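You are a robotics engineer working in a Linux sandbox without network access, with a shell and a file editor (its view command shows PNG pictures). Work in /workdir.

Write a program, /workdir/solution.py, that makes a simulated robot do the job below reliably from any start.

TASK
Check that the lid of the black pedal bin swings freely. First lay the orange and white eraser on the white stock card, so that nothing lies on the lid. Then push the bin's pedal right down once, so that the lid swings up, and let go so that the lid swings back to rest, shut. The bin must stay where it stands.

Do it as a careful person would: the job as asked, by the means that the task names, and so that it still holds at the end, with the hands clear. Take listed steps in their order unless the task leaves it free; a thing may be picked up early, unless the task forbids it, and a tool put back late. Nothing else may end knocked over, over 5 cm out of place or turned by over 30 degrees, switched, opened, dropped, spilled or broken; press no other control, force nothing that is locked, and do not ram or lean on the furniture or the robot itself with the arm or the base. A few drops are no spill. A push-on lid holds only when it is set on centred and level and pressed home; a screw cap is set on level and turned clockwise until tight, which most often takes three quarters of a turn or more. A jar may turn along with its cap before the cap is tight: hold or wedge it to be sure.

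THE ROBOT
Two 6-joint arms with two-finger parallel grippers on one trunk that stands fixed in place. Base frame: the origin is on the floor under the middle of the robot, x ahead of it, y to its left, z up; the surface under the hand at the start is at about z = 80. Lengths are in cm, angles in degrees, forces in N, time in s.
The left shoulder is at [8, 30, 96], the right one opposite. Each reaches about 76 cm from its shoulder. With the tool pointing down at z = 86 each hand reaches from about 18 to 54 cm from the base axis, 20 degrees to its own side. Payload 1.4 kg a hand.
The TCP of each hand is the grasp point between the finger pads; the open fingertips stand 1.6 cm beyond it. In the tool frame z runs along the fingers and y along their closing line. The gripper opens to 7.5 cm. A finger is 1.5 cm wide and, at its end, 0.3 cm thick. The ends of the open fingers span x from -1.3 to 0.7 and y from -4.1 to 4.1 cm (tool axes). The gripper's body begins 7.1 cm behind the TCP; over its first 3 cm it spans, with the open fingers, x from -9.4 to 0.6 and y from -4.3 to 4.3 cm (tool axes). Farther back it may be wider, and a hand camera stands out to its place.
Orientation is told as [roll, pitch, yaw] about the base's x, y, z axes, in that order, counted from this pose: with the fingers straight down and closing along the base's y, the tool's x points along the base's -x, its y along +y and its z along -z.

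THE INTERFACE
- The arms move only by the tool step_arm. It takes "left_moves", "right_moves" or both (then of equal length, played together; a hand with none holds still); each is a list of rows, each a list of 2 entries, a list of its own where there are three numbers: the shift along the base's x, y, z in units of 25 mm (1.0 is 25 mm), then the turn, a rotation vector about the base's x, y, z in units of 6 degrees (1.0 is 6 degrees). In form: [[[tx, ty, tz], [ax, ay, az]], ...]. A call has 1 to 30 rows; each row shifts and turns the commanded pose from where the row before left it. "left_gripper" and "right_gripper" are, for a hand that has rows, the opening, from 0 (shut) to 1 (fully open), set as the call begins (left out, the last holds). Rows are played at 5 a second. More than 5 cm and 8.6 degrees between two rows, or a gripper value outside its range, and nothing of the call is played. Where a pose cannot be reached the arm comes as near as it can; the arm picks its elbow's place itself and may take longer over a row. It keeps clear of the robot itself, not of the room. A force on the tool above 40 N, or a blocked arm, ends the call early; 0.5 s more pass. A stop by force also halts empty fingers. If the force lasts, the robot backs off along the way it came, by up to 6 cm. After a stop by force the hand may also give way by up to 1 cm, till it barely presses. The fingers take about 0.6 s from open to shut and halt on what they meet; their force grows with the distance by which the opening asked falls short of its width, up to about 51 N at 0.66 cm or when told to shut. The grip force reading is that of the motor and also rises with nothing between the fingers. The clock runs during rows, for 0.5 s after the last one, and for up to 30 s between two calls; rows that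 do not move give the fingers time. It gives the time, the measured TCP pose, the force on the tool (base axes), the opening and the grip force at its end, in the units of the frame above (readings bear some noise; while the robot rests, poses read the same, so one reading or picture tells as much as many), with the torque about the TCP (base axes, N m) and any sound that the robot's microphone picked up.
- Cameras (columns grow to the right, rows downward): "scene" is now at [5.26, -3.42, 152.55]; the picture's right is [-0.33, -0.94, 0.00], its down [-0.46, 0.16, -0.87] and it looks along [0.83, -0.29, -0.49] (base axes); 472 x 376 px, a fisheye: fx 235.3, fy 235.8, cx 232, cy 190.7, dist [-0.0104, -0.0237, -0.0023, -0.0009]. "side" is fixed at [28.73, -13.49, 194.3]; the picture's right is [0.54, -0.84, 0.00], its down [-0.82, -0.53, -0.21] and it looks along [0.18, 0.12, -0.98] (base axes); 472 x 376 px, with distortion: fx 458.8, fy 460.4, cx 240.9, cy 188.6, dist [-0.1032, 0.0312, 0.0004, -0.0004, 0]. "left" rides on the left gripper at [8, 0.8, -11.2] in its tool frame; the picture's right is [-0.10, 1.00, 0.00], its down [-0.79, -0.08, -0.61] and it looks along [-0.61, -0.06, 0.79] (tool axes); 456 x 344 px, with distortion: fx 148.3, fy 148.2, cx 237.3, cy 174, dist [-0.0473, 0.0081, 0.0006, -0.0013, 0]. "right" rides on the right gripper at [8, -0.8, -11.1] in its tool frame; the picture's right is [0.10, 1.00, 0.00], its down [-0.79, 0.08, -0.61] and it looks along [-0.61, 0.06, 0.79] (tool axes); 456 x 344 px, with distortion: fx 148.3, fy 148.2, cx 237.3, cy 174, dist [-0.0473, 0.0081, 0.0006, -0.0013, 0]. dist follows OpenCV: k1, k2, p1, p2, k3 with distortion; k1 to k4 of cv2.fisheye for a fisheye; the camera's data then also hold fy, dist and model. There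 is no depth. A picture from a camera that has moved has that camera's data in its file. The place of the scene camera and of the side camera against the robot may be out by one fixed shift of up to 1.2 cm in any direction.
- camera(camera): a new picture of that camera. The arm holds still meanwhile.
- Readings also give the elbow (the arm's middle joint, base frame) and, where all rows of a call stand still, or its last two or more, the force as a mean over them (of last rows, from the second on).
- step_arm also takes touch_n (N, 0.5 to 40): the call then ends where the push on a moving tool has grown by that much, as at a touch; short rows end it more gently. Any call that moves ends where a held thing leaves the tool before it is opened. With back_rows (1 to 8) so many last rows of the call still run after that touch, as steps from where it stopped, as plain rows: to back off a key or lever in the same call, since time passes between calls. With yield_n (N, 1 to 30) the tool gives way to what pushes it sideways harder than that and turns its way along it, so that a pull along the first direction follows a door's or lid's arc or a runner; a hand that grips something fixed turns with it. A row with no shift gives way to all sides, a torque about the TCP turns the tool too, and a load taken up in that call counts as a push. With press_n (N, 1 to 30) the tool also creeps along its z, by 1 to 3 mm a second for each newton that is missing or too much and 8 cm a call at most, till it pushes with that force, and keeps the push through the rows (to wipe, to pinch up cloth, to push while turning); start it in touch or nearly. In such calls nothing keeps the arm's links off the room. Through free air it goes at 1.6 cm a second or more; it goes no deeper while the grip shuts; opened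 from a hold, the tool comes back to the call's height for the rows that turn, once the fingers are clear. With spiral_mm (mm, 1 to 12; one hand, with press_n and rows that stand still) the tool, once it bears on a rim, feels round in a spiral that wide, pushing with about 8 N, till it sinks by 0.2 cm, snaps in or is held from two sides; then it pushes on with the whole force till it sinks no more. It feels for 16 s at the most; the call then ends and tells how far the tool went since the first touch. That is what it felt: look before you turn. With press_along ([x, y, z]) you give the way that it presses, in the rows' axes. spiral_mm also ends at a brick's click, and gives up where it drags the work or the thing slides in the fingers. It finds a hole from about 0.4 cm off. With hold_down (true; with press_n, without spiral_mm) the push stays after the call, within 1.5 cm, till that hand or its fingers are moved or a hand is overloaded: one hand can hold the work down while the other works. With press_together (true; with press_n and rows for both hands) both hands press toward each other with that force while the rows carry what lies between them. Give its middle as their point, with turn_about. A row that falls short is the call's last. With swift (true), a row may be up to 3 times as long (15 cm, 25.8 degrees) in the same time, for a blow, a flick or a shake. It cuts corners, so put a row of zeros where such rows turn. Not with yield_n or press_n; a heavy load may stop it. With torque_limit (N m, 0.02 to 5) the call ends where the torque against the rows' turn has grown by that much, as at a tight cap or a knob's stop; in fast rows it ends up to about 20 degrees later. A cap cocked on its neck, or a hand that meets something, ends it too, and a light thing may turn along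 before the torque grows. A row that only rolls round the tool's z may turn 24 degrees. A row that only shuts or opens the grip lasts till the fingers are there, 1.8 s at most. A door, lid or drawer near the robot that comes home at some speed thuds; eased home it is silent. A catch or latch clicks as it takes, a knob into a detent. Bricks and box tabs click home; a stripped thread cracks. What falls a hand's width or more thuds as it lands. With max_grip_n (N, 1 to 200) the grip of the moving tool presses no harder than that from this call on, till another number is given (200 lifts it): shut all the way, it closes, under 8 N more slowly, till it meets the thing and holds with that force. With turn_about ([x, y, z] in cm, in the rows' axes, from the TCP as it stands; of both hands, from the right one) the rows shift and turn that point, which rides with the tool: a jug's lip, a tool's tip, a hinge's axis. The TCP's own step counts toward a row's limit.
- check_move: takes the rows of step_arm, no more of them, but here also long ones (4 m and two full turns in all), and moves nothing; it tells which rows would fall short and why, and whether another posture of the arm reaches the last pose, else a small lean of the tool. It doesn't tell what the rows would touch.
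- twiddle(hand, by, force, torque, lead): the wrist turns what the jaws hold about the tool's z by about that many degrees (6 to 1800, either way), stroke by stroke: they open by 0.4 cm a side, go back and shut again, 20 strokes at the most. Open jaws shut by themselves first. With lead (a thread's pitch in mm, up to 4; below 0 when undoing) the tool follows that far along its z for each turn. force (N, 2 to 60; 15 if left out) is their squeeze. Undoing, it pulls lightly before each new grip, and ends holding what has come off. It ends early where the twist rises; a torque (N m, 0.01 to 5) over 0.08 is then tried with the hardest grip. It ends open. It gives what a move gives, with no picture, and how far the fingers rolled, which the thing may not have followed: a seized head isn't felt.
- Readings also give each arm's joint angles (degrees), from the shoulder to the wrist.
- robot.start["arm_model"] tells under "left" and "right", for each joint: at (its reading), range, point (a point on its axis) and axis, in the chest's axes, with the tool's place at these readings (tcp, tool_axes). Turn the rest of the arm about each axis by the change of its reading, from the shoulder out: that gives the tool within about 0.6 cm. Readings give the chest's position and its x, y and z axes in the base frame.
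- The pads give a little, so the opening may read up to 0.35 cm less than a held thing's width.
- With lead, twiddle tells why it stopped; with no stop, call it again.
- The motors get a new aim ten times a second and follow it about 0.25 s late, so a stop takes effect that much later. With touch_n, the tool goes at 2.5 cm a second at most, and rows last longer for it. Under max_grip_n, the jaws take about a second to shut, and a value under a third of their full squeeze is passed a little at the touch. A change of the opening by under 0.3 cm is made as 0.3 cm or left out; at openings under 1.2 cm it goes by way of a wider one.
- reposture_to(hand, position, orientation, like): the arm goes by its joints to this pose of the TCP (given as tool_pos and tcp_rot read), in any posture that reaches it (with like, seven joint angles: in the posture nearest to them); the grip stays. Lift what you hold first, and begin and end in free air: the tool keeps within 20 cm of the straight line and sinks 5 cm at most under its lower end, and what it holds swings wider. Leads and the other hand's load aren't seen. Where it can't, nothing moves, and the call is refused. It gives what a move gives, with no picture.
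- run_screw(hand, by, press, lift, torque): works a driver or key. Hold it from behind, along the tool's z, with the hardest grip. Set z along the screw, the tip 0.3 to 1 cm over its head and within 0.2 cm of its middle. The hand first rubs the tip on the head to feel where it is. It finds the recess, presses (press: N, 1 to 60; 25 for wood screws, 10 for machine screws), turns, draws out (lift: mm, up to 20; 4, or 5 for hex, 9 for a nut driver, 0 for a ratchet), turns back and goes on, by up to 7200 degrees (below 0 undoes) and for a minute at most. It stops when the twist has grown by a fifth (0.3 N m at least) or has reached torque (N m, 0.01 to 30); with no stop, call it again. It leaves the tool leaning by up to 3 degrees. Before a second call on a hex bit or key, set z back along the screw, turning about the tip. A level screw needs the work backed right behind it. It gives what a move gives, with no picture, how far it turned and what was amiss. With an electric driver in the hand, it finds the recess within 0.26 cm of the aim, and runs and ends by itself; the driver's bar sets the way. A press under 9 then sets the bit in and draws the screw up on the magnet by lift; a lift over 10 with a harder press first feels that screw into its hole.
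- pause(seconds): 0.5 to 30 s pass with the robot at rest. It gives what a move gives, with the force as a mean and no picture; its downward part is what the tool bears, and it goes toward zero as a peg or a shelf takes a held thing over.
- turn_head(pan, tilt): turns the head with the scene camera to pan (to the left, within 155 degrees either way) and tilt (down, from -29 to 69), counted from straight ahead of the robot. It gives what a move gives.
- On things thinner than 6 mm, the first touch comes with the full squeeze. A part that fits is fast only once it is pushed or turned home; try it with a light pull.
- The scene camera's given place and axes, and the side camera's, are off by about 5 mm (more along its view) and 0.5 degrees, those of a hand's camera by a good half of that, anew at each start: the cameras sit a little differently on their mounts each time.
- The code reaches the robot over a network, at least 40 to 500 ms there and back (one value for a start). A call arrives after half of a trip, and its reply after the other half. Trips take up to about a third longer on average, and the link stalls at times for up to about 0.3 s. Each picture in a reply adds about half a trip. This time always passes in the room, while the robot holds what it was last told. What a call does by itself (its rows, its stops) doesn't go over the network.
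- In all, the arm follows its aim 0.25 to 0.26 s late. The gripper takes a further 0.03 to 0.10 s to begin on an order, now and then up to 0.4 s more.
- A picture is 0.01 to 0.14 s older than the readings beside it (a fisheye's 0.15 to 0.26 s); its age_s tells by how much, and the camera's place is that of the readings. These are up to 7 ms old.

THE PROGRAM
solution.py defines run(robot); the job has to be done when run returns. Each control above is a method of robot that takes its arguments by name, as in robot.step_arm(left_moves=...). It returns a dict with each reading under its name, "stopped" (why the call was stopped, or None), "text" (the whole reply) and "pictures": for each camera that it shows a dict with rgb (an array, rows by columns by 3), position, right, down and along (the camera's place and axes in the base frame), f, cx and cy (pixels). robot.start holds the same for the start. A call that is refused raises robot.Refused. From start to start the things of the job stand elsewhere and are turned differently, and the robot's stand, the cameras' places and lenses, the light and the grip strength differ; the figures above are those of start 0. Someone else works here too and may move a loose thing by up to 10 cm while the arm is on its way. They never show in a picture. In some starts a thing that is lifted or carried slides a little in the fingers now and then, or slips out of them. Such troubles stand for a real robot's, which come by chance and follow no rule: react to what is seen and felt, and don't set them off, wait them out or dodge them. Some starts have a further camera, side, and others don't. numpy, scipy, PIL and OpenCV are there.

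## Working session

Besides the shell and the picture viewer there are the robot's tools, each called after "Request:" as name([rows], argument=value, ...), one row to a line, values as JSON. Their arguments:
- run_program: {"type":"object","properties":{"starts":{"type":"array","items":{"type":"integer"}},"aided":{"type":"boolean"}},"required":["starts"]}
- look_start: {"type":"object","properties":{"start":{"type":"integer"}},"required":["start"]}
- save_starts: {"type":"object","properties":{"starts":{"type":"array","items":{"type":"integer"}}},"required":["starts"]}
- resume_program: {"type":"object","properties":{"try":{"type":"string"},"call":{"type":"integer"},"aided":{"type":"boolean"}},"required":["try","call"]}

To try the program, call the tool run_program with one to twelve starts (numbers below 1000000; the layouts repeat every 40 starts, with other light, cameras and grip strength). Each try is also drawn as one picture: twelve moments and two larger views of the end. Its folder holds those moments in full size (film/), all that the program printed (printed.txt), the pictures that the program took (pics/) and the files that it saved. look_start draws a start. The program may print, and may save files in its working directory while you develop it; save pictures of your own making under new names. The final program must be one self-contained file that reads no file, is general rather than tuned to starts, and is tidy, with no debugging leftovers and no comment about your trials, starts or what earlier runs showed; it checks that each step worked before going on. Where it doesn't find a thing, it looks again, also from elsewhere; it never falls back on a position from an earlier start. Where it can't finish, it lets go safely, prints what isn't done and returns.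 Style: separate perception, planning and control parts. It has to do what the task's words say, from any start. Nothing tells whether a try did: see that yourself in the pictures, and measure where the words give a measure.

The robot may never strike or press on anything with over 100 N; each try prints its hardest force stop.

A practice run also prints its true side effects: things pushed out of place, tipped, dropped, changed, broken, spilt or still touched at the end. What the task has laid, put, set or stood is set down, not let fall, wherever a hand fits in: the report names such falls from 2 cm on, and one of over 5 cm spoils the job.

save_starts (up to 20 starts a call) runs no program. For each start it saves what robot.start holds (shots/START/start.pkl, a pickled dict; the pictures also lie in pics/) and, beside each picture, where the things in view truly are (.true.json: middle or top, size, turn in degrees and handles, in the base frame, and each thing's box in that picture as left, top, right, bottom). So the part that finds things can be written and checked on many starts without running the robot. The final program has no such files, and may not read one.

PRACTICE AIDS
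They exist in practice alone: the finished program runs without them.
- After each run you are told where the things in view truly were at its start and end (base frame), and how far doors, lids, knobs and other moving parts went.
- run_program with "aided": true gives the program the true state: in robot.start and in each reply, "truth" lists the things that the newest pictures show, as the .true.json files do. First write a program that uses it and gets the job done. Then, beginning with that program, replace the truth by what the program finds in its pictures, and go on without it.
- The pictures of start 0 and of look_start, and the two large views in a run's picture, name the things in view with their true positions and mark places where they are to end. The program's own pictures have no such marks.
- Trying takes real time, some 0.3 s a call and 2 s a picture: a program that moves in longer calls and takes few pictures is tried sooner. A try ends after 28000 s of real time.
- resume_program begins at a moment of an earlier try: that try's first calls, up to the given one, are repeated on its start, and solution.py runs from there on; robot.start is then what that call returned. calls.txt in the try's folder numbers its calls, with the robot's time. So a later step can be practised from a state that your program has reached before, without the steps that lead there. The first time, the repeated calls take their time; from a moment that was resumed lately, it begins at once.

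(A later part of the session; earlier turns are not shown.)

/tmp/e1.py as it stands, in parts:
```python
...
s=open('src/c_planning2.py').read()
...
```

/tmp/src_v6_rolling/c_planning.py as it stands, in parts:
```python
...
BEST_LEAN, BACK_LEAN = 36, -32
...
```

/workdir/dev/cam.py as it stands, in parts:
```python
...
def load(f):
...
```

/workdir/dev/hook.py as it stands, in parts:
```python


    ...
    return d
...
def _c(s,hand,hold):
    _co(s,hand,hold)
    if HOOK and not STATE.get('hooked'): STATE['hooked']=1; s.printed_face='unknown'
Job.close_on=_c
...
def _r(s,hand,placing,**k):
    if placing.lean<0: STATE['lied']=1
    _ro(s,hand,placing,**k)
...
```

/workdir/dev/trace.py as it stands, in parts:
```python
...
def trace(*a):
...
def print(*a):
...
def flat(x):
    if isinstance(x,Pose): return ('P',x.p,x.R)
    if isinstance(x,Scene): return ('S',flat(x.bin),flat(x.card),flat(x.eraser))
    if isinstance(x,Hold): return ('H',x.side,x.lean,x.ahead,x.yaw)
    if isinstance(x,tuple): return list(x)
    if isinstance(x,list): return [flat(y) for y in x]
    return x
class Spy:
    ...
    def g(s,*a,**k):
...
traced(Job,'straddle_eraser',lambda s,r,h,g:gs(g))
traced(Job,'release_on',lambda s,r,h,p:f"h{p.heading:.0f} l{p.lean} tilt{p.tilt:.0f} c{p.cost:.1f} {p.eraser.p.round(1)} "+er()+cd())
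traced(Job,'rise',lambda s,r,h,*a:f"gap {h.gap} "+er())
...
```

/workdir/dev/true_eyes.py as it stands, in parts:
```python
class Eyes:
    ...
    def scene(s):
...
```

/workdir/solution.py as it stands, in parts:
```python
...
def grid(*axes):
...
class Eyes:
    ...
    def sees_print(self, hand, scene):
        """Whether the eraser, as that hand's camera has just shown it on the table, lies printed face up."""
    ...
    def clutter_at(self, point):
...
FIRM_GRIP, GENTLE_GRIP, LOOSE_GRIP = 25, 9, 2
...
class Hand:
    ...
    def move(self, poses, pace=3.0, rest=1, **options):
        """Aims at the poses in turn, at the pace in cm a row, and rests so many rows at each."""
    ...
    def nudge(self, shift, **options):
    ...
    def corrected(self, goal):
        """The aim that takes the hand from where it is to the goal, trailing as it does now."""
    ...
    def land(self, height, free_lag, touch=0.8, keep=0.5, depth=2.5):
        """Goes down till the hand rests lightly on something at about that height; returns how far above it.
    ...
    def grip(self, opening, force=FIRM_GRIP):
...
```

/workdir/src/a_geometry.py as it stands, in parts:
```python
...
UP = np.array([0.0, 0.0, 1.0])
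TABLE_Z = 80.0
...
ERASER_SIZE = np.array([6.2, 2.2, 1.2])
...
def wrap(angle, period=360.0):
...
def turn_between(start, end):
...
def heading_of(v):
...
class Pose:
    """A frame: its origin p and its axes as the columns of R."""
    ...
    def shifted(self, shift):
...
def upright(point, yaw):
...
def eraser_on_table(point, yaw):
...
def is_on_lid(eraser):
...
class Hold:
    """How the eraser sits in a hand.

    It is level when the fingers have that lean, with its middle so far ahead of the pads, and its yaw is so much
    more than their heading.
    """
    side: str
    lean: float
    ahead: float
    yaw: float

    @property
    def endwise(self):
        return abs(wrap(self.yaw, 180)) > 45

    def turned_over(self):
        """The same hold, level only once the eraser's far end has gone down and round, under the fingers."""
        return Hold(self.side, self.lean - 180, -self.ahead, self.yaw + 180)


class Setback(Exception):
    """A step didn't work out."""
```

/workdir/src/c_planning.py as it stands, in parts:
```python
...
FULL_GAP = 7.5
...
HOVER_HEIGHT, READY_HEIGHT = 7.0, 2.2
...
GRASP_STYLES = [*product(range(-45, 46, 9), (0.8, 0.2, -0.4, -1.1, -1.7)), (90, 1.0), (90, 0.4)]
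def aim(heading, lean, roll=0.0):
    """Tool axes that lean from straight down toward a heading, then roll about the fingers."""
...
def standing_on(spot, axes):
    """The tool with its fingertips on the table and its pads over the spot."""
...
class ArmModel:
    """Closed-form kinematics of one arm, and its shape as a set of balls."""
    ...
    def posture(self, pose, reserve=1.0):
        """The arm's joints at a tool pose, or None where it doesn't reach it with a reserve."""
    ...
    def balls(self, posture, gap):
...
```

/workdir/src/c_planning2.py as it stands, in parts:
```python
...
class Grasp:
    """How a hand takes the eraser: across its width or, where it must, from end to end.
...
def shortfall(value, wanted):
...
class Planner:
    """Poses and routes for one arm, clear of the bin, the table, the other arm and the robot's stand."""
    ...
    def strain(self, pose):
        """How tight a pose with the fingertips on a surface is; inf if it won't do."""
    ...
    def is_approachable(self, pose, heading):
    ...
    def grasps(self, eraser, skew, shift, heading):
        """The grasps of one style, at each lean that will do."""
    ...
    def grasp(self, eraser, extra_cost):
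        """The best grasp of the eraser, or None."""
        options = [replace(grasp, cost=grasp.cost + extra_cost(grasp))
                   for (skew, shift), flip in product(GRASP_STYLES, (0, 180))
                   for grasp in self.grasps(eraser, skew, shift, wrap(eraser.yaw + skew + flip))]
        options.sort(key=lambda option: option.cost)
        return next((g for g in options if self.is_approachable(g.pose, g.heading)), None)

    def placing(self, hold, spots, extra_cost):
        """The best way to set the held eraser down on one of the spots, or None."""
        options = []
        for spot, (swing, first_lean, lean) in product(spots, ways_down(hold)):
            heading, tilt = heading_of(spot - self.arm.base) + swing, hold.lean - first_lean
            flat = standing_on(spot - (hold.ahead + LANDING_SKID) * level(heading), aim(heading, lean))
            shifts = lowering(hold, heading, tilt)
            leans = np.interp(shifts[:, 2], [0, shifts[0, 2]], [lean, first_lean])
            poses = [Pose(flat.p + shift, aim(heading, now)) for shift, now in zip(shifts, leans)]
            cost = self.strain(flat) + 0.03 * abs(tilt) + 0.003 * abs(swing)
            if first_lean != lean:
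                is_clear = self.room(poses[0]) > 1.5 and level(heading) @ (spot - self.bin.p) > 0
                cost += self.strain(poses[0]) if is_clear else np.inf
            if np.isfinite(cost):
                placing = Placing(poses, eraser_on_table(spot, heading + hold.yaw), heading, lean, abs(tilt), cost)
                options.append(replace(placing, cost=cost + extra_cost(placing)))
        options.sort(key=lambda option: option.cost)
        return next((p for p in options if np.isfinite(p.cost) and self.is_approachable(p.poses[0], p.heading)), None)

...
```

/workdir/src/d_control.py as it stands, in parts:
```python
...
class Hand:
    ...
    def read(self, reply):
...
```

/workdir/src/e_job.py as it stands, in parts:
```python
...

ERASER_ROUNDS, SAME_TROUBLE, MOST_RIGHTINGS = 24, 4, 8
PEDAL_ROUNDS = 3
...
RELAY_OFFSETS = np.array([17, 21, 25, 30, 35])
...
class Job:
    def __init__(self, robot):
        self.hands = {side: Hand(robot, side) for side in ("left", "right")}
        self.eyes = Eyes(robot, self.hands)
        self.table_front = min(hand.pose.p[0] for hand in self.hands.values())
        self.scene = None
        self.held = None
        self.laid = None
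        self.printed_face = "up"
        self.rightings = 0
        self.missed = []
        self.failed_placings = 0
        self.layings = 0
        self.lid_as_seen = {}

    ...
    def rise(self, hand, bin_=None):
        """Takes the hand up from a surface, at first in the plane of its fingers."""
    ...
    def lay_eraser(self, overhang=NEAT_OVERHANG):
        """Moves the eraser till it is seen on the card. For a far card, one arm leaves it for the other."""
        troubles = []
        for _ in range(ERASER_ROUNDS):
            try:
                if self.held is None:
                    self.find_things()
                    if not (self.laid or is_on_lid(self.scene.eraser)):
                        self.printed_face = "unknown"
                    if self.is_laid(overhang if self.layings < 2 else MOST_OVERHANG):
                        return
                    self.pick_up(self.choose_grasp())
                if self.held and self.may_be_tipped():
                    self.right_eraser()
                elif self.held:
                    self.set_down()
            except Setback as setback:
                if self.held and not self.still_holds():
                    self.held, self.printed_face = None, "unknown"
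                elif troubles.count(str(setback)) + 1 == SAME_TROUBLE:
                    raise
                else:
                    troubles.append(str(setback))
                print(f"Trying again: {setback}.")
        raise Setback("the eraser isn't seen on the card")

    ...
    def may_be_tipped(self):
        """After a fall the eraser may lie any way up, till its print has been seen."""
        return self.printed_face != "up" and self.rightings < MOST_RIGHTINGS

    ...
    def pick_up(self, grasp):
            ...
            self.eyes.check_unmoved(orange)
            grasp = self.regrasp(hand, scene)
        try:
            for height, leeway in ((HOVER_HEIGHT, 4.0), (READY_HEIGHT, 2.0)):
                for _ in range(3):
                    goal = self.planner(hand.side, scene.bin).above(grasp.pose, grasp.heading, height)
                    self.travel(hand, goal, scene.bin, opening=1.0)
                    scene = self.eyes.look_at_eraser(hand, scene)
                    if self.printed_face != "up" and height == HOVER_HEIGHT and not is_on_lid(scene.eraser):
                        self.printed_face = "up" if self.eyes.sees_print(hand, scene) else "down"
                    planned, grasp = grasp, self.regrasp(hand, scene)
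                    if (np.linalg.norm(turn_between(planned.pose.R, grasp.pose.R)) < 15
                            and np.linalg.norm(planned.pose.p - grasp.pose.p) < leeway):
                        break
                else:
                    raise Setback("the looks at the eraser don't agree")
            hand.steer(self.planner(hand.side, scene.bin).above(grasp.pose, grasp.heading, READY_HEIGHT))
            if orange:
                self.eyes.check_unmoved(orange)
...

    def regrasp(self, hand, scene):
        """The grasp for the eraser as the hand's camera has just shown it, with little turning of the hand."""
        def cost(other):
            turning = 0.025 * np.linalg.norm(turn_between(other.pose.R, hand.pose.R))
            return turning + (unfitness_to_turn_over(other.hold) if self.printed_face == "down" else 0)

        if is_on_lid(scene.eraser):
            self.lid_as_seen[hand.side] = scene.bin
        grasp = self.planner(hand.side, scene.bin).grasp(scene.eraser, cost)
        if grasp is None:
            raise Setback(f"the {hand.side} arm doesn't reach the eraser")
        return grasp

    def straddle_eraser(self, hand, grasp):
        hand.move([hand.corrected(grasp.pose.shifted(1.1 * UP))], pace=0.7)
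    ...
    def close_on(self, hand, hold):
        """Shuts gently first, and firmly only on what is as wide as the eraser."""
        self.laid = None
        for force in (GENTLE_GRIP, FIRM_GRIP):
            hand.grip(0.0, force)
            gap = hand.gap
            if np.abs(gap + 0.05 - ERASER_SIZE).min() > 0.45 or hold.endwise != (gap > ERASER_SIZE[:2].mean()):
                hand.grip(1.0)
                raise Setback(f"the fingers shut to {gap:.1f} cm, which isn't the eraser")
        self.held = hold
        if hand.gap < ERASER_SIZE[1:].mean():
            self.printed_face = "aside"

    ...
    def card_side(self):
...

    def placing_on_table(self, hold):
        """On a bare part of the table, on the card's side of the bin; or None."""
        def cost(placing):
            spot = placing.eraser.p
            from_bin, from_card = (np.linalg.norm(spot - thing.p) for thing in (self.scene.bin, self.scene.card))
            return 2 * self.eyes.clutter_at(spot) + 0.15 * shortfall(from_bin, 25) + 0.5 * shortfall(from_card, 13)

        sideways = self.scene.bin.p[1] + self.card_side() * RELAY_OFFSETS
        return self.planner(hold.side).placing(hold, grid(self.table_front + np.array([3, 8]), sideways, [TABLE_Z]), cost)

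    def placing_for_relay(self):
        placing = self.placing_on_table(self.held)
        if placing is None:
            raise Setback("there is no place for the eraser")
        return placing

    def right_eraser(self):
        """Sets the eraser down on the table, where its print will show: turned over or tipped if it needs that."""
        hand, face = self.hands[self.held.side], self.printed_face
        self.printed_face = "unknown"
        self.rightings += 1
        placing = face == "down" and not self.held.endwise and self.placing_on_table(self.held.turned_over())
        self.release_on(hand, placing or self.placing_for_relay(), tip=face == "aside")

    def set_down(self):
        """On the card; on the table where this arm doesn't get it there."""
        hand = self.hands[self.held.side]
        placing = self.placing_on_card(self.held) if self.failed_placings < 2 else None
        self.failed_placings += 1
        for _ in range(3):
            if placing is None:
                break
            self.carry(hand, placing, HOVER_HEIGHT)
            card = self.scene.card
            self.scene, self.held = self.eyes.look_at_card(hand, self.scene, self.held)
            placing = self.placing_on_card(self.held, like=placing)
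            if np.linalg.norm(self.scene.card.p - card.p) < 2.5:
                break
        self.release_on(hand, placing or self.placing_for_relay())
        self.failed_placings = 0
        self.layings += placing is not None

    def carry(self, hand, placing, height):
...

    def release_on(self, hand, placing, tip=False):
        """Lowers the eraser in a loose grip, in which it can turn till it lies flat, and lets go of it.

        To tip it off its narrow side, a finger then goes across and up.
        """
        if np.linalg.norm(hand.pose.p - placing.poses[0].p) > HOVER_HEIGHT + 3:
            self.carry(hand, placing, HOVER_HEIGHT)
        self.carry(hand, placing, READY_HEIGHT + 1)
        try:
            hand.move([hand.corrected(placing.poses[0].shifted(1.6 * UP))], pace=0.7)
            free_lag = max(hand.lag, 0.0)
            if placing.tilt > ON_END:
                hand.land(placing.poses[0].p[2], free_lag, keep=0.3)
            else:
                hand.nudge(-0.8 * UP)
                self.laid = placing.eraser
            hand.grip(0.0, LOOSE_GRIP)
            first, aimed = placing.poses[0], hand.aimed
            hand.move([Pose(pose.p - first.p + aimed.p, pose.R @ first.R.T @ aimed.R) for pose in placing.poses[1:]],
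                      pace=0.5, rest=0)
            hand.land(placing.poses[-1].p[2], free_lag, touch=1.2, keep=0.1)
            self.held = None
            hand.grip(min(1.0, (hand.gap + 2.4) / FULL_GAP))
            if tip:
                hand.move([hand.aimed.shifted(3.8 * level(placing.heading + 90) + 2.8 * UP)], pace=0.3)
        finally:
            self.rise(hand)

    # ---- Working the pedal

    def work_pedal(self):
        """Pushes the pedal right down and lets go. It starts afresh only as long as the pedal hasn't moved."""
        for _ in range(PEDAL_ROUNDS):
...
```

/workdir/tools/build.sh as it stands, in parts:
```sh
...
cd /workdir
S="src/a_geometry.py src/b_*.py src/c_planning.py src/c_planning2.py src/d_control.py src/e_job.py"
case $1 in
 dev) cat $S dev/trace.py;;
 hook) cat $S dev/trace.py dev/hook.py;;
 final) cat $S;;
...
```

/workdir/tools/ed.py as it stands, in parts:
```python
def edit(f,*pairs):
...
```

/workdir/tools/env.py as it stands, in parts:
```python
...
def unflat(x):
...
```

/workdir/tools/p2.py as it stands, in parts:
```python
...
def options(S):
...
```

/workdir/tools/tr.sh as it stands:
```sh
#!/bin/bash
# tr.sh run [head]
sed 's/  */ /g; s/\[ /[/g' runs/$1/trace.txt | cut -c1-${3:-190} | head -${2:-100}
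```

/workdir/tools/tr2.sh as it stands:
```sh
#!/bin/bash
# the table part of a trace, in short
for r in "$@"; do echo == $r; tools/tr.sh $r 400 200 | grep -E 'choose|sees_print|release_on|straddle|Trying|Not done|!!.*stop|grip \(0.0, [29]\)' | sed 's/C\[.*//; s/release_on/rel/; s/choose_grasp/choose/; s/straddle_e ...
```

Request:
run_program(starts=[0,2,7], aided=true)

```text
start 0: the program ran to its end; ended at 366 s after 205 calls; force stops 0; side effects: none; picture: runs/035_start0/film.png
truly, at the start (base frame, cm): eraser middle [58.0, -8.6, 119.4], turned 155.0 degrees; stock card middle [57.1, 16.0, 80.0], turned -111.0 degrees; pedal middle [46.5, -10.0, 83.9], turned to -0.0 degrees (shut 0.0, open 6.0); pedal bin middle [60.0, -10.0, 97.2], turned -90.0 degrees; sponge middle [68.0, 33.0, 81.6]; rubber stamp middle [68.0, -38.0, 83.9], turned -90.0 degrees; spray bottle middle [67.5, 48.0, 93.5], turned -70.0 degrees; ink pad middle [77.0, -29.0, 80.8], turned -90.0 degrees; spray bottle trigger middle [66.2, 51.4, 102.5], turned to -0.0 degrees (shut 0.0, open 20.0); pedal bin lid middle [59.9, -10.0, 116.3], turned to -0.0 degrees (shut 0.0, open 94.0)
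truly, at the end (base frame, cm): eraser middle [57.1, 15.4, 80.7], turned -156.0 degrees; stock card middle [57.0, 16.3, 80.0], turned -111.0 degrees; pedal middle [46.5, -10.0, 83.9], turned to -0.0 degrees (shut 0.0, open 6.0); spray bottle trigger middle [66.2, 51.4, 102.5], turned to -0.0 degrees (shut 0.0, open 20.0); spray bottle middle [67.5, 48.0, 93.5], turned -70.0 degrees; rubber stamp middle [68.0, -38.0, 83.9], turned -90.0 degrees; sponge middle [68.0, 33.0, 81.6]; pedal bin middle [60.0, -10.0, 97.2], turned -90.0 degrees; pedal bin lid middle [59.9, -10.0, 116.3], turned to -0.0 degrees (shut 0.0, open 94.0)
truly, parts that move: pedal turns from 0 (shut) to 6 (open) degrees: -0 at the start, -0 to -0 on the way, -0 at the end; spray bottle trigger turns from 0 (shut) to 20 (open) degrees: -0 at the start, -0 to -0 on the way, -0 at the end; pedal bin lid turns from 0 (shut) to 94 (open) degrees: -0 at the start, -0 to -0 on the way, -0 at the end
Done: the eraser lies on the card, and the lid swung up and fell shut again.

start 2: the program ran to its end; ended at 384 s after 212 calls; force stops 0; side effects: eraser tipped; picture: runs/035_start2/film.png
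truly, at the start (base frame, cm): eraser middle [51.7, -17.8, 119.4], turned 1.0 degrees; stock card middle [32.7, 2.3, 80.0], turned -180.0 degrees; pedal middle [36.5, -15.0, 83.9], turned to -0.0 degrees (shut 0.0, open 6.0); sponge middle [58.0, 28.0, 81.6]; spray bottle middle [57.5, 43.0, 93.5], turned -70.0 degrees; pedal bin middle [50.0, -15.0, 97.2], turned -90.0 degrees; spray bottle trigger middle [56.2, 46.4, 102.5], turned to -0.0 degrees (shut 0.0, open 20.0); ink pad middle [67.0, -34.0, 80.8], turned -90.0 degrees; microfibre cloth middle [76.2, 32.7, 81.9], its own corners [[80.3, 43.1, 80.3], [85.8, 30.3, 80.3], [68.9, 25.5, 80.3], [76.5, 38.3, 84.5]], 32% lying open; pedal bin lid middle [49.9, -15.0, 116.3], turned to -0.0 degrees (shut 0.0, open 94.0); price card middle [75.3, 10.0, 84.4], turned -90.0 degrees
truly, at the end (base frame, cm): eraser middle [33.7, 14.1, 83.1], turned 152.0 degrees; stock card middle [32.7, 2.3, 80.0], turned -180.0 degrees; pedal middle [36.5, -15.0, 83.9], turned to -0.0 degrees (shut 0.0, open 6.0); spray bottle trigger middle [56.2, 46.4, 102.5], turned to -0.0 degrees (shut 0.0, open 20.0); spray bottle middle [57.5, 43.0, 93.5], turned -70.0 degrees; rubber stamp middle [58.0, -43.0, 83.9], turned -90.0 degrees; pedal bin middle [50.0, -15.0, 97.2], turned -90.0 degrees; sponge middle [58.0, 28.0, 81.6]; pedal bin lid middle [49.9, -15.0, 116.3], turned to -0.0 degrees (shut 0.0, open 94.0); ink pad middle [67.0, -34.0, 80.8], turned -90.0 degrees
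truly, parts that move: pedal turns from 0 (shut) to 6 (open) degrees: -0 at the start, -0 to -0 on the way, -0 at the end; spray bottle trigger turns from 0 (shut) to 20 (open) degrees: -0 at the start, -0 to -0 on the way, -0 at the end; pedal bin lid turns from 0 (shut) to 94 (open) degrees: -0 at the start, -0 to -0 on the way, -0 at the end; label station lid turns from 0 (shut) to 105 (open) degrees: -0 at the start, -0 to -0 on the way, -0 at the end; print key slides from 0 (shut) to 3 (open) mm: -0 at the start, -0 to -0 on the way, -0 at the end; clear key slides from 0 (shut) to 3 (open) mm: -0 at the start, -0 to -0 on the way, -0 at the end
Trying again: no arm reaches the eraser.
Trying again: the eraser isn't to be seen.
Trying again: the eraser isn't to be seen.
Trying again: the eraser isn't to be seen.
Not done: lay the eraser on the card; push the pedal right down and let go; see the lid shut and the eraser in place (the eraser isn't to be seen).

start 7: the program ran to its end; ended at 390 s after 256 calls; force stops 0; side effects: eraser tipped; picture: runs/035_start7/film.png
truly, at the start (base frame, cm): eraser middle [57.8, -13.4, 119.4], turned 99.0 degrees; stock card middle [44.4, 4.0, 80.0], turned -26.0 degrees; pedal middle [41.5, -15.0, 83.9], turned to -0.0 degrees (shut 0.0, open 6.0); sponge middle [63.0, 28.0, 81.6]; spray bottle middle [62.5, 43.0, 93.5], turned -70.0 degrees; pedal bin middle [55.0, -15.0, 97.2], turned -90.0 degrees; spray bottle trigger middle [61.2, 46.4, 102.5], turned to -0.0 degrees (shut 0.0, open 20.0); rubber stamp middle [63.0, -43.0, 83.9], turned -90.0 degrees; pedal bin lid middle [54.9, -15.0, 116.3], turned to -0.0 degrees (shut 0.0, open 94.0); ink pad middle [72.0, -34.0, 80.8], turned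 -90.0 degrees; microfibre cloth middle [81.2, 32.7, 81.9], its own corners [[85.3, 43.1, 80.3], [90.8, 30.3, 80.3], [73.9, 25.5, 80.3], [81.5, 38.3, 84.5]], 32% lying open
truly, at the end (base frame, cm): eraser middle [33.2, 15.6, 83.1], turned -81.0 degrees; stock card middle [44.4, 4.0, 80.0], turned -26.0 degrees; pedal middle [41.5, -15.0, 83.9], turned to -0.0 degrees (shut 0.0, open 6.0); spray bottle trigger middle [61.2, 46.4, 102.5], turned to -0.0 degrees (shut 0.0, open 20.0); spray bottle middle [62.5, 43.0, 93.5], turned -70.0 degrees; pedal bin middle [55.0, -15.0, 97.2], turned -90.0 degrees; rubber stamp middle [63.0, -43.0, 83.9], turned -90.0 degrees; pedal bin lid middle [54.9, -15.0, 116.3], turned to -0.0 degrees (shut 0.0, open 94.0); sponge middle [63.0, 28.0, 81.6]; ink pad middle [72.0, -34.0, 80.8], turned -90.0 degrees
truly, parts that move: pedal turns from 0 (shut) to 6 (open) degrees: -0 at the start, -0 to -0 on the way, -0 at the end; spray bottle trigger turns from 0 (shut) to 20 (open) degrees: -0 at the start, -0 to -0 on the way, -0 at the end; pedal bin lid turns from 0 (shut) to 94 (open) degrees: -0 at the start, -0 to -0 on the way, -0 at the end; label station lid turns from 0 (shut) to 105 (open) degrees: -0 at the start, -0 to -0 on the way, -0 at the end; print key slides from 0 (shut) to 3 (open) mm: -0 at the start, -0 to -0 on the way, -0 at the end
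Trying again: the left arm stopped: stopped in row 6 (left hand): the held thing left the tool; the commanded pose is now the measured one.
Trying again: the eraser isn't to be seen.
Trying again: the fingers shut to 0.6 cm, which isn't the eraser.
Trying again: the eraser isn't to be seen.
Trying again: the eraser isn't to be seen.
Not done: lay the eraser on the card; push the pedal right down and let go; see the lid shut and the eraser in place (the eraser isn't to be seen).
```

```bash
cd /workdir && SKIP=5 tools/tr2.sh 035_start0 035_start2 035_start7; cat > tools/q7.py <<'EOF'
exec(open('tools/env.py').read())
for run in sys.argv[1:]:
  print(run); M=pickle.load(open(f'runs/{run}/moves.pkl','rb'))
  for i,m in enumerate(M):
    if m['fn'][-2]=='release_on' and m['er']['tilt']!=M[i-1]['er']['tilt'] and M[i-1]['er']['tilt']>70 and 'land' in M[i-1]['fn']:
      for m in M[i-2:i+3]:
        A,P=unflat(m['aim']),unflat(m['pose']); print(round(m['t'],1),m['fn'][-3],A.p,P.p,round(np.degrees(np.arccos(-P.R[2,2]))),m['force'].round(),m['gap'],m['er']['centre'],m['er']['tilt'],m['er']['yaw'])
      print()
EOF
python3 tools/q7.py 035_start0 035_start2 035_start7
```

```text
== 035_start0
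 84.8 choose left c0.0 h-12 l36 a-0.6 W [42.4 20. 81.6] skew -0
 91.7 sees_print False depth 0.239 E[42.3, 20.0, 80.6] y165.0 t0
 109.0 strad left c1.2 h-16 l42 a1.4 W [41. 20.2 81. ]
 115.5 grip (0.0, 9) gap 2.13 E[42.2, 19.5, 80.6] y164.0 t0
 146.5 grip (0.0, 2) gap 2.16 E[47.0, 20.9, 83.6] y91.0 t94
 160.0 rel h83 l-24 tilt84 c3.2 [47.7 24.9 80.6] E[47.3, 25.7, 80.6] y90.0 t180 
 163.7 choose left c0.8 h-91 l6 a-1.2 W [47.3 24.3 81.6] skew 0
 171.3 sees_print False depth 0.009 E[47.3, 25.7, 80.6] y90.0 t180
 183.2 strad left c4.6 h-90 l6 a0.7 W [47.3 26.2 81. ]
 190.3 grip (0.0, 9) gap 2.18 E[46.8, 25.7, 80.6] y90.0 t180
 208.4 grip (0.0, 2) gap 2.18 E[42.1, 15.2, 80.9] y158.0 t175
 223.0 rel h-22 l6 tilt0 c0.4 [42.7 14.9 80.6] E[42.2, 15.2, 80.6] y158.0 t180 
 226.0 choose left c0.0 h-26 l36 a-0.6 W [42.4 15. 81.6] skew 0
 232.0 sees_print False depth 0.013 E[42.2, 15.2, 80.6] y158.0 t180
 244.1 strad left c1.2 h-23 l42 a1.4 W [40.9 15.6 81. ]
 250.5 grip (0.0, 9) gap 2.13 E[42.2, 14.7, 80.6] y158.0 t179
 280.7 grip (0.0, 2) gap 2.16 E[41.7, 20.8, 83.2] y85.0 t85
 294.2 rel h82 l-24 tilt84 c3.1 [42.7 24.9 80.6] E[42.6, 25.4, 80.6] y85.0 t0 
 297.8 choose left c0.8 h-90 l6 a-1.2 W [42.5 24.1 81.6] skew 0
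 304.9 sees_print True depth 0.210 E[42.6, 25.4, 80.6] y85.0 t0
 317.7 strad left c0.8 h-95 l6 a-1.2 W [42.5 23.9 81.1]
 325.0 grip (0.0, 9) gap 2.18 E[41.5, 25.5, 80.6] y86.0 t0
 344.8 grip (0.0, 2) gap 2.18 E[56.2, 15.1, 83.0] y-155.0 t27
 361.4 rel h25 l24 tilt31 c1.7 [57. 15.9 80.6] E[57.1, 15.4, 80.7] y-156.0 t0 
== 035_start2
 87.5 choose left c0.8 h59 l6 a-1.2 W [34.8 16.1 81.6] skew 0
 94.6 sees_print False depth 0.244 E[32.9, 15.8, 80.6] y58.0 t0
 108.1 strad left c4.6 h57 l6 a0.7 W [32.4 14.7 81.5]
 114.3 grip (0.0, 9) gap 2.19 E[33.8, 15.2, 80.6] y58.0 t0
 132.9 grip (0.0, 2) gap 2.19 E[32.9, 20.1, 81.3] y-20.0 t1
 147.4 rel h-21 l6 tilt0 c1.0 [33.3 19.4 80.6] E[33.0, 20.2, 80.6] y-19.0 t0 
 150.0 choose left c0.1 h-17 l30 a-0.7 W [34.6 19.6 81.6] skew -0
 156.6 sees_print False depth 0.303 E[33.0, 20.2, 80.6] y-19.0 t0
 172.8 strad left c2.1 h-22 l30 a1.2 W [32. 20. 82.]
 180.2 grip (0.0, 9) gap 2.14 E[33.0, 20.2, 80.6] y-21.0 t0
 208.5 grip (0.0, 2) gap 2.16 E[31.7, 10.3, 84.3] y88.0 t82
 223.1 rel h60 l-24 tilt96 c4.0 [33.3 14.4 80.6] E[33.7, 14.1, 83.1] y152.0 t90 
Trying again: no arm reaches the eraser.
Trying again: the eraser isn't to be seen.
Trying again: the eraser isn't to be seen.
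Trying again: the eraser isn't to be seen.
Not done: lay the eraser on the card; push the pedal right down and let go; see the lid shut and the eraser in place (th
== 035_start7
 !! 86.1 : held thing left the tool; the commanded pose is now the measured one None []
Trying again: the left arm stopped: : held thing left the tool; the commanded pose is now the measured one.
 91.6 choose left c2.5 h-50 l86 a2.1 W [53.9 -13.3 121.4] skew 0
 119.1 strad left c2.4 h-50 l86 a2.1 W [53.9 -12.7 120.8]
 124.8 grip (0.0, 9) gap 2.16 E[56.4, -14.8, 119.5] y129.0 t4
 142.0 grip (0.0, 2) gap 2.16 E[39.5, 21.2, 82.9] y154.0 t54
 153.2 rel h-25 l42 tilt44 c1.5 [38.8 21.3 80.6] E[39.7, 21.0, 80.6] y155.0 t0 
 155.6 choose left c0.1 h-25 l36 a-0.6 W [40.2 22.6 81.6] skew 0
 161.1 sees_print False depth 0.204 E[41.5, 16.2, 80.6] y155.0 t0
 163.3 sees_print False depth 0.255 E[41.5, 16.2, 80.6] y155.0 t0
 173.8 strad left c1.2 h-23 l42 a1.4 W [41.4 15.7 81.5]
 179.5 grip (0.0, 9) gap 2.16 E[41.5, 16.1, 80.6] y157.0 t0
 205.9 grip (0.0, 2) gap 2.16 E[32.9, 13.0, 85.1] y45.0 t98
 218.3 rel h64 l-24 tilt84 c3.4 [33.8 16.3 80.6] E[33.8, 16.0, 83.1] y-114.0 t90 
Trying again: the eraser isn't to be seen.
 262.0 choose left c0.5 h32 l18 a-1.0 W [35.5 18.1 81.7] skew 0
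 267.0 sees_print False depth 0.044 E[33.8, 16.0, 83.1] y-114.0 t90
 269.1 sees_print False depth 0.010 E[33.8, 16.0, 83.1] y-114.0 t90
 283.2 strad left c2.7 h4 l36 a-0.0 W [36.1 16. 81.6]
 290.7 grip (0.0, 9) gap 0.56 E[33.1, 15.7, 83.1] y117.0 t92
Trying again: the fingers shut to 0.6 cm, which isn't the eraser.
Trying again: the eraser isn't to be seen.
Trying again: the eraser isn't to be seen.
Not done: lay the eraser on the card; push the pedal right down and let go; see the lid shut and the eraser in place (th
035_start0
142.1 land [47.19 22.33 83.36] [47.49 22.3  84.68] 54 [-4. -2.  6.] 2.09 [46.9, 20.9, 83.6] 94 92.0
143.2 land [47.19 22.33 84.14] [47.49 22.3  84.72] 54 [-3. -1.  3.] 2.09 [46.9, 20.9, 83.7] 94 92.0
153.3 right_eraser [47.68 26.32 79.66] [48.03 25.36 81.87] 30 [3. 2. 6.] 1.94 [47.8, 24.5, 82.9] 129 85.0
154.7 land [47.68 26.32 81.53] [47.93 25.48 81.97] 28 [ 1.  2. -0.] 1.94 [47.7, 24.6, 82.9] 128 85.0
160.0 release_on [48.19 25.65 89.01] [48.16 25.52 88.17] 28 [ 1.  0. -2.] 4.33 [47.3, 25.7, 80.6] 180 90.0

276.3 land [42.02 22.21 83.47] [42.25 22.2  84.79] 55 [-3. -1.  6.] 2.09 [41.6, 20.8, 83.1] 85 86.0
277.4 land [42.02 22.21 84.16] [42.25 22.19 84.82] 55 [-0.  0.  3.] 2.09 [41.6, 20.8, 83.1] 85 86.0
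287.5 right_eraser [42.57 26.19 79.68] [42.79 25.33 81.85] 31 [-2.  1.  8.] 2.13 [42.6, 24.7, 82.9] 55 86.0
288.9 land [42.57 26.19 81.42] [42.71 25.46 81.94] 29 [ 1.  1. -1.] 2.13 [42.6, 24.8, 82.9] 54 85.0
294.2 release_on [43.27 25.67 89.02] [43.2  25.55 88.57] 27 [ 3.  1. -2.] 4.53 [42.6, 25.4, 80.6] 0 85.0

035_start2
204.5 land [31.21 11.31 83.72] [31.54 11.18 84.62] 55 [-2.  0.  7.] 2.12 [31.7, 10.3, 84.2] 82 87.0
205.6 land [31.21 11.31 84.32] [31.54 11.14 84.67] 55 [-1. -0.  3.] 2.12 [31.7, 10.3, 84.2] 82 87.0
216.4 right_eraser [33.55 15.4  80.08] [33.9  14.62 81.55] 29 [3. 1. 6.] 2.19 [33.7, 13.7, 83.1] 90 170.0
217.8 land [33.55 15.4  81.45] [33.87 14.92 81.7 ] 27 [-1.  1.  1.] 2.19 [33.8, 14.0, 83.1] 90 151.0
223.1 release_on [33.14 15.28 88.83] [33.14 15.28 88.28] 27 [ 1.  1. -2.] 4.6 [33.7, 14.1, 83.1] 90 152.0

035_start7
202.2 land [32.4  13.64 83.26] [32.54 13.73 84.58] 55 [-4.  1.  8.] 2.13 [32.9, 13.0, 85.1] 98 46.0
203.1 land [32.4  13.64 84.06] [32.55 13.73 84.64] 55 [-1. -1.  3.] 2.13 [32.9, 13.0, 85.1] 98 45.0
212.5 right_eraser [34.18 17.25 79.58] [33.82 16.47 81.44] 31 [2. 2. 8.] 2.18 [33.8, 15.6, 83.1] 89 -42.0
213.7 land [34.18 17.25 81.12] [33.89 16.81 81.64] 28 [ 3. -0.  0.] 2.18 [33.9, 15.9, 83.1] 88 -67.0
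218.3 release_on [33.22 17.16 88.72] [33.04 17.24 88.35] 28 [ 0. -1. -2.] 4.59 [33.8, 16.0, 83.1] 90 -114.0
```

```bash
cd /workdir && cp -r src /tmp/src_v7_vault && cp /tmp/src_v6_rolling/{a_geometry,c_planning,c_planning2}.py src/ && cat > /tmp/e5.py <<'EOF'
exec(open('tools/ed.py').read())
edit('src/a_geometry.py',
'''    more than their heading.
    """''','''    more than their heading. To roll it, they head so far off the arm's own line.
    """''',
'''    yaw: float

    @property
    def endwise''','''    yaw: float
    rolling_swing: float = 0.0

    @property
    def endwise''')
edit('src/c_planning.py','BEST_LEAN, BACK_LEAN = 36, -32','BEST_LEAN, BACK_LEAN, ROLLING_SWING = 36, -33, 80')
edit('src/c_planning2.py',
('        options = [grasp for (skew, shift), flip in product(GRASP_STYLES','    def placing(self'),
'''        options = [replace(grasp, cost=grasp.cost + extra_cost(grasp))
                   for (skew, shift), flip in product(GRASP_STYLES, (0, 180))
                   for grasp in self.grasps(eraser, skew, shift, wrap(eraser.yaw + skew + flip))]
        options.sort(key=lambda option: option.cost)
        return next((g for g in options if self.is_approachable(g.pose, g.heading)), None)

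    def rolling_grasp(self, eraser):
        """A grasp from end to end, leaning back, or None. To lean forward then rolls the eraser to its next face.

        The wrist leans far enough both ways only across the arm's own line; it always rolls away from the bin.
        """
        swing = ROLLING_SWING * np.sign(eraser.p[1] - self.bin.p[1])
        wanted = heading_of(eraser.p - self.arm.base) + swing
        heading = wanted + wrap(eraser.yaw + 90 - wanted, 180)
        pose = standing_on(eraser.p - ERASER_SIZE[2] / 2 * UP, aim(heading, BACK_LEAN))
        if np.isinf(self.strain(pose)) or not self.is_approachable(pose, heading):
            return None
        hold = Hold(self.arm.side, BACK_LEAN + 90, 0.0, wrap(eraser.yaw - heading), swing)
        return Grasp(pose, heading, hold, np.zeros(3), self.strain(pose))

''',
'heading = heading_of(spot - self.arm.base) + swing\n','heading = heading_of(spot - self.arm.base) + hold.rolling_swing + swing\n')
edit('src/e_job.py',
'24, 4, 8','26, 4, 10',
'self.printed_face = "up"\n        self.rightings','self.face_up = True\n        self.rightings',
'''                        self.printed_face = "unknown"
                    if self.is_laid''','''                        self.face_up = None
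                    if self.is_laid''',
'self.held, self.printed_face = None, "unknown"','self.held = self.face_up = None',
'return self.printed_face != "up" and','return not self.face_up and',
('                    if self.printed_face != "up" and height','                    planned, grasp'),
'''                    if self.face_up is None and not is_on_lid(scene.eraser):
                        self.face_up = self.eyes.sees_print(hand, scene)
''',
('    def regrasp(','        if grasp is None:'),
'''    def regrasp(self, hand, scene):
        """The grasp for the eraser as the hand's camera has just shown it, with little turning of the hand.

        A tipped eraser is rolled, but only on the bare spot where it was set down for that.
        """
        def turning(other):
            return 0.025 * np.linalg.norm(turn_between(other.pose.R, hand.pose.R))

        if is_on_lid(scene.eraser):
            self.lid_as_seen[hand.side] = scene.bin
        planner = self.planner(hand.side, scene.bin)
        to_roll = self.may_be_tipped() and self.laid
        grasp = (to_roll and planner.rolling_grasp(scene.eraser)) or planner.grasp(scene.eraser, turning)
''',
'''            self.printed_face = "aside"''','''            self.face_up = False''',
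('    def placing_on_table','    def set_down'),
'''    def placing_for_relay(self):
        """On a bare part of the table, on the card's side of the bin, where the arm on that side reaches too."""
        def cost(placing):
            spot = placing.eraser.p
            from_bin, from_card = (np.linalg.norm(spot - thing.p) for thing in (self.scene.bin, self.scene.card))
            return 2 * self.eyes.clutter_at(spot) + 0.15 * shortfall(from_bin, 25) + 0.5 * shortfall(from_card, 13)

        sideways = self.scene.bin.p[1] + self.card_side() * RELAY_OFFSETS
        spots = grid(self.table_front + np.array([3, 8]), sideways, [TABLE_Z])
        placing = self.planner(self.held.side).placing(self.held, spots, cost)
        if placing is None:
            raise Setback("there is no place for the eraser")
        return placing

    def right_eraser(self):
        """Sets the eraser down where it can be looked at and rolled. A rolling grasp puts it on its next face."""
        self.rightings += 1
        if self.held.rolling_swing:
            self.face_up = None
        self.release_on(self.hands[self.held.side], self.placing_for_relay())

''',
('    def release_on(','    # ---- Working the pedal'),
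'''    def release_on(self, hand, placing):
        """Lowers the eraser in a loose grip, in which it can turn till it lies flat, and lets go of it."""
        if np.linalg.norm(hand.pose.p - placing.poses[0].p) > HOVER_HEIGHT + 3:
            self.carry(hand, placing, HOVER_HEIGHT)
        self.carry(hand, placing, READY_HEIGHT + 1)
        try:
            hand.move([hand.corrected(placing.poses[0].shifted(1.6 * UP))], pace=0.7)
            free_lag = max(hand.lag, 0.0)
            hand.nudge(-0.8 * UP)
            self.laid = placing.eraser
            hand.grip(0.0, LOOSE_GRIP)
            start = hand.aimed.p - placing.poses[0].p
            hand.move([Pose(pose.p + start, hand.aimed.R) for pose in placing.poses[1:]], pace=0.5, rest=0)
            hand.land(placing.poses[-1].p[2], free_lag, touch=1.2, keep=0.1)
            self.held = None
            hand.grip(min(1.0, (hand.gap + 2.4) / FULL_GAP))
        finally:
            self.rise(hand)

''')
edit('dev/trace.py',' tilt{p.tilt:.0f}','',"('H',x.side,x.lean,x.ahead,x.yaw)","('H',x.side,x.lean,x.ahead,x.yaw,x.rolling_swing)")
edit('dev/hook.py',"s.printed_face='unknown'","s.face_up=None","if placing.lean<0:","if s.held.rolling_swing:")
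EOF
python3 /tmp/e5.py && tools/build.sh hook && grep -n printed_face solution.py; cat > tools/q6.py <<'EOF'
exec(open('tools/env.py').read())
st=pickle.load(open(sorted(glob.glob('shots/*/start.pkl'))[0],'rb'))
arms={s:ArmModel(st,s) for s in('left','right')}
for bx,by in ((50,-15),(55,-10),(60,-5),(60,-15)):
  B=upright([bx,by,80],180)
  for s,o in(('left','right'),):
    ob=arms[o].balls(arms[o].posture(arms[o].rest),7.5); P=Planner(arms[s],B,ob)
    for x in (bx-17,bx-12):
      row=''
      for y in by+np.array([17,21,25,30,35]):
        p=np.array([x,y,80.]); h=heading_of(p-arms[s].base)
        row+=' | '+''.join('-' if (g:=P.rolling_grasp(eraser_on_table(p,h+a))) is None else str(min(9,int(g.cost))) for a in range(-60,61,15))
        q=P.placing(Hold(s,57,0,90,80),[p],lambda q:0); row+=f" {q and (q.lean,round(q.heading-h),round(float(q.cost),1))}"
      print(bx,by,x,row)
EOF
python3 tools/q6.py
```

```text
50 -15 33  | --10000-- (36, 90, 0.7) | --00000-- (36, 90, 0.7) | -000000-- (36, 80, 0.6) | 0000000-- (36, 80, 0.6) | 00000000- (42, 80, 0.4)
50 -15 38  | ---0000-- (42, 60, 0.5) | ---0000-- (42, 70, 0.5) | --00000-- (42, 80, 0.4) | --00000-- (42, 80, 0.4) | -000000-- (42, 80, 0.4)
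55 -10 38  | ---0000-- (42, 80, 0.4) | --00000-- (42, 80, 0.4) | --00000-- (42, 80, 0.4) | -000000-- (42, 80, 0.4) | -000000-- (42, 80, 0.4)
55 -10 43  | ---0000-- (48, 60, 1.2) | ---0000-- (42, 60, 0.5) | ---0000-- (42, 70, 0.5) | --00000-- (42, 80, 0.4) | --00000-- (42, 80, 0.4)
60 -5 43  | ---0000-- (42, 70, 0.5) | ---0000-- (42, 80, 0.4) | --00000-- (42, 80, 0.4) | --00000-- (42, 80, 0.4) | --00000-- (42, 80, 0.4)
60 -5 48  | ----000-- (6, 100, 1.6) | ---1000-- (42, 60, 0.8) | ---0000-- (42, 70, 0.5) | ---0000-- (42, 80, 0.4) | ---0000-- (42, 80, 0.4)
60 -15 43  | ----000-- (42, 80, 0.4) | ---0000-- (42, 80, 0.4) | ---0000-- (42, 80, 0.4) | ---0000-- (42, 80, 0.4) | --00000-- (42, 80, 0.4)
60 -15 48  | -----00-- (42, 60, 1.0) | ----000-- (42, 60, 0.5) | ----000-- (42, 80, 0.4) | ----000-- (42, 80, 0.4) | ---0000-- (42, 80, 0.4)
```

Request:
run_program(starts=[0,2,7], aided=true)

```text
start 0: the program ran to its end; ended at 268 s after 159 calls; force stops 0; side effects: none; picture: runs/036_start0/film.png
truly, at the start (base frame, cm): eraser middle [58.0, -8.6, 119.4], turned 155.0 degrees; stock card middle [57.1, 16.0, 80.0], turned -111.0 degrees; pedal middle [46.5, -10.0, 83.9], turned to -0.0 degrees (shut 0.0, open 6.0); pedal bin middle [60.0, -10.0, 97.2], turned -90.0 degrees; sponge middle [68.0, 33.0, 81.6]; rubber stamp middle [68.0, -38.0, 83.9], turned -90.0 degrees; spray bottle middle [67.5, 48.0, 93.5], turned -70.0 degrees; ink pad middle [77.0, -29.0, 80.8], turned -90.0 degrees; spray bottle trigger middle [66.2, 51.4, 102.5], turned to -0.0 degrees (shut 0.0, open 20.0); pedal bin lid middle [59.9, -10.0, 116.3], turned to -0.0 degrees (shut 0.0, open 94.0)
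truly, at the end (base frame, cm): eraser middle [56.8, 15.8, 80.7], turned 165.0 degrees; stock card middle [57.4, 15.5, 80.0], turned -111.0 degrees; pedal middle [46.5, -10.0, 83.9], turned to -0.0 degrees (shut 0.0, open 6.0); spray bottle trigger middle [66.2, 51.4, 102.5], turned to -0.0 degrees (shut 0.0, open 20.0); spray bottle middle [67.5, 48.0, 93.5], turned -70.0 degrees; rubber stamp middle [68.0, -38.0, 83.9], turned -90.0 degrees; sponge middle [68.0, 33.0, 81.6]; pedal bin middle [60.0, -10.0, 97.2], turned -90.0 degrees; pedal bin lid middle [59.9, -10.0, 116.3], turned to -0.0 degrees (shut 0.0, open 94.0)
truly, parts that move: pedal turns from 0 (shut) to 6 (open) degrees: -0 at the start, -0 to -0 on the way, -0 at the end; spray bottle trigger turns from 0 (shut) to 20 (open) degrees: -0 at the start, -0 to -0 on the way, -0 at the end; pedal bin lid turns from 0 (shut) to 94 (open) degrees: -0 at the start, -0 to -0 on the way, -0 at the end
Trying again: the left arm stopped: stopped in row 9 (left hand): the held thing left the tool; the commanded pose is now the measured one.
Trying again: the eraser slipped out of the fingers.
Done: the eraser lies on the card, and the lid swung up and fell shut again.

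start 2: the program ran to its end; ended at 659 s after 373 calls; force stops 0; side effects: none; picture: runs/036_start2/film.png
truly, at the start (base frame, cm): eraser middle [51.7, -17.8, 119.4], turned 1.0 degrees; stock card middle [32.7, 2.3, 80.0], turned -180.0 degrees; pedal middle [36.5, -15.0, 83.9], turned to -0.0 degrees (shut 0.0, open 6.0); sponge middle [58.0, 28.0, 81.6]; spray bottle middle [57.5, 43.0, 93.5], turned -70.0 degrees; pedal bin middle [50.0, -15.0, 97.2], turned -90.0 degrees; spray bottle trigger middle [56.2, 46.4, 102.5], turned to -0.0 degrees (shut 0.0, open 20.0); ink pad middle [67.0, -34.0, 80.8], turned -90.0 degrees; microfibre cloth middle [76.2, 32.7, 81.9], its own corners [[80.3, 43.1, 80.3], [85.8, 30.3, 80.3], [68.9, 25.5, 80.3], [76.5, 38.3, 84.5]], 32% lying open; pedal bin lid middle [49.9, -15.0, 116.3], turned to -0.0 degrees (shut 0.0, open 94.0); price card middle [75.3, 10.0, 84.4], turned -90.0 degrees
truly, at the end (base frame, cm): eraser middle [32.4, 1.5, 80.7], turned -20.0 degrees; stock card middle [32.6, 2.2, 80.0], turned -180.0 degrees; pedal middle [36.5, -15.0, 83.9], turned to -0.0 degrees (shut 0.0, open 6.0); spray bottle trigger middle [56.2, 46.4, 102.5], turned to -0.0 degrees (shut 0.0, open 20.0); spray bottle middle [57.5, 43.0, 93.5], turned -70.0 degrees; rubber stamp middle [58.0, -43.0, 83.9], turned -90.0 degrees; pedal bin middle [50.0, -15.0, 97.2], turned -90.0 degrees; sponge middle [58.0, 28.0, 81.6]; pedal bin lid middle [49.9, -15.0, 116.3], turned to -0.0 degrees (shut 0.0, open 94.0); ink pad middle [67.0, -34.0, 80.8], turned -90.0 degrees
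truly, parts that move: pedal turns from 0 (shut) to 6 (open) degrees: -0 at the start, -0 to -0 on the way, -0 at the end; spray bottle trigger turns from 0 (shut) to 20 (open) degrees: -0 at the start, -0 to -0 on the way, -0 at the end; pedal bin lid turns from 0 (shut) to 94 (open) degrees: -0 at the start, -0 to -0 on the way, -0 at the end
Trying again: the left arm stopped: stopped in row 14 (left hand): the held thing left the tool; the commanded pose is now the measured one.
Trying again: the eraser slipped out of the fingers.
Done: the eraser lies on the card, and the lid swung up and fell shut again.

start 7: the program ran to its end; ended at 250 s after 162 calls; force stops 0; side effects: none; picture: runs/036_start7/film.png
truly, at the start (base frame, cm): eraser middle [57.8, -13.4, 119.4], turned 99.0 degrees; stock card middle [44.4, 4.0, 80.0], turned -26.0 degrees; pedal middle [41.5, -15.0, 83.9], turned to -0.0 degrees (shut 0.0, open 6.0); sponge middle [63.0, 28.0, 81.6]; spray bottle middle [62.5, 43.0, 93.5], turned -70.0 degrees; pedal bin middle [55.0, -15.0, 97.2], turned -90.0 degrees; spray bottle trigger middle [61.2, 46.4, 102.5], turned to -0.0 degrees (shut 0.0, open 20.0); rubber stamp middle [63.0, -43.0, 83.9], turned -90.0 degrees; pedal bin lid middle [54.9, -15.0, 116.3], turned to -0.0 degrees (shut 0.0, open 94.0); ink pad middle [72.0, -34.0, 80.8], turned -90.0 degrees; microfibre cloth middle [81.2, 32.7, 81.9], its own corners [[85.3, 43.1, 80.3], [90.8, 30.3, 80.3], [73.9, 25.5, 80.3], [81.5, 38.3, 84.5]], 32% lying open
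truly, at the end (base frame, cm): eraser middle [47.0, 2.5, 80.7], turned 145.0 degrees; stock card middle [45.4, 3.5, 80.0], turned -27.0 degrees; pedal middle [41.5, -15.0, 83.9], turned to -0.0 degrees (shut 0.0, open 6.0); spray bottle trigger middle [61.2, 46.4, 102.5], turned to -0.0 degrees (shut 0.0, open 20.0); spray bottle middle [62.5, 43.0, 93.5], turned -70.0 degrees; pedal bin middle [55.0, -15.0, 97.2], turned -90.0 degrees; rubber stamp middle [63.0, -43.0, 83.9], turned -90.0 degrees; pedal bin lid middle [54.9, -15.0, 116.3], turned to -0.0 degrees (shut 0.0, open 94.0); sponge middle [63.0, 28.0, 81.6]; ink pad middle [72.0, -34.0, 80.8], turned -90.0 degrees
truly, parts that move: pedal turns from 0 (shut) to 6 (open) degrees: -0 at the start, -0 to -0 on the way, -0 at the end; spray bottle trigger turns from 0 (shut) to 20 (open) degrees: -0 at the start, -0 to -0 on the way, -0 at the end; pedal bin lid turns from 0 (shut) to 94 (open) degrees: -0 at the start, -0 to -0 on the way, -0 at the end
Trying again: the left arm stopped: stopped in row 11 (left hand): the held thing left the tool; the commanded pose is now the measured one.
Trying again: the left arm stopped: stopped in row 8 (left hand): the held thing left the tool; the commanded pose is now the measured one.
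Trying again: the eraser slipped out of the fingers.
Done: the eraser lies on the card, and the lid swung up and fell shut again.
```

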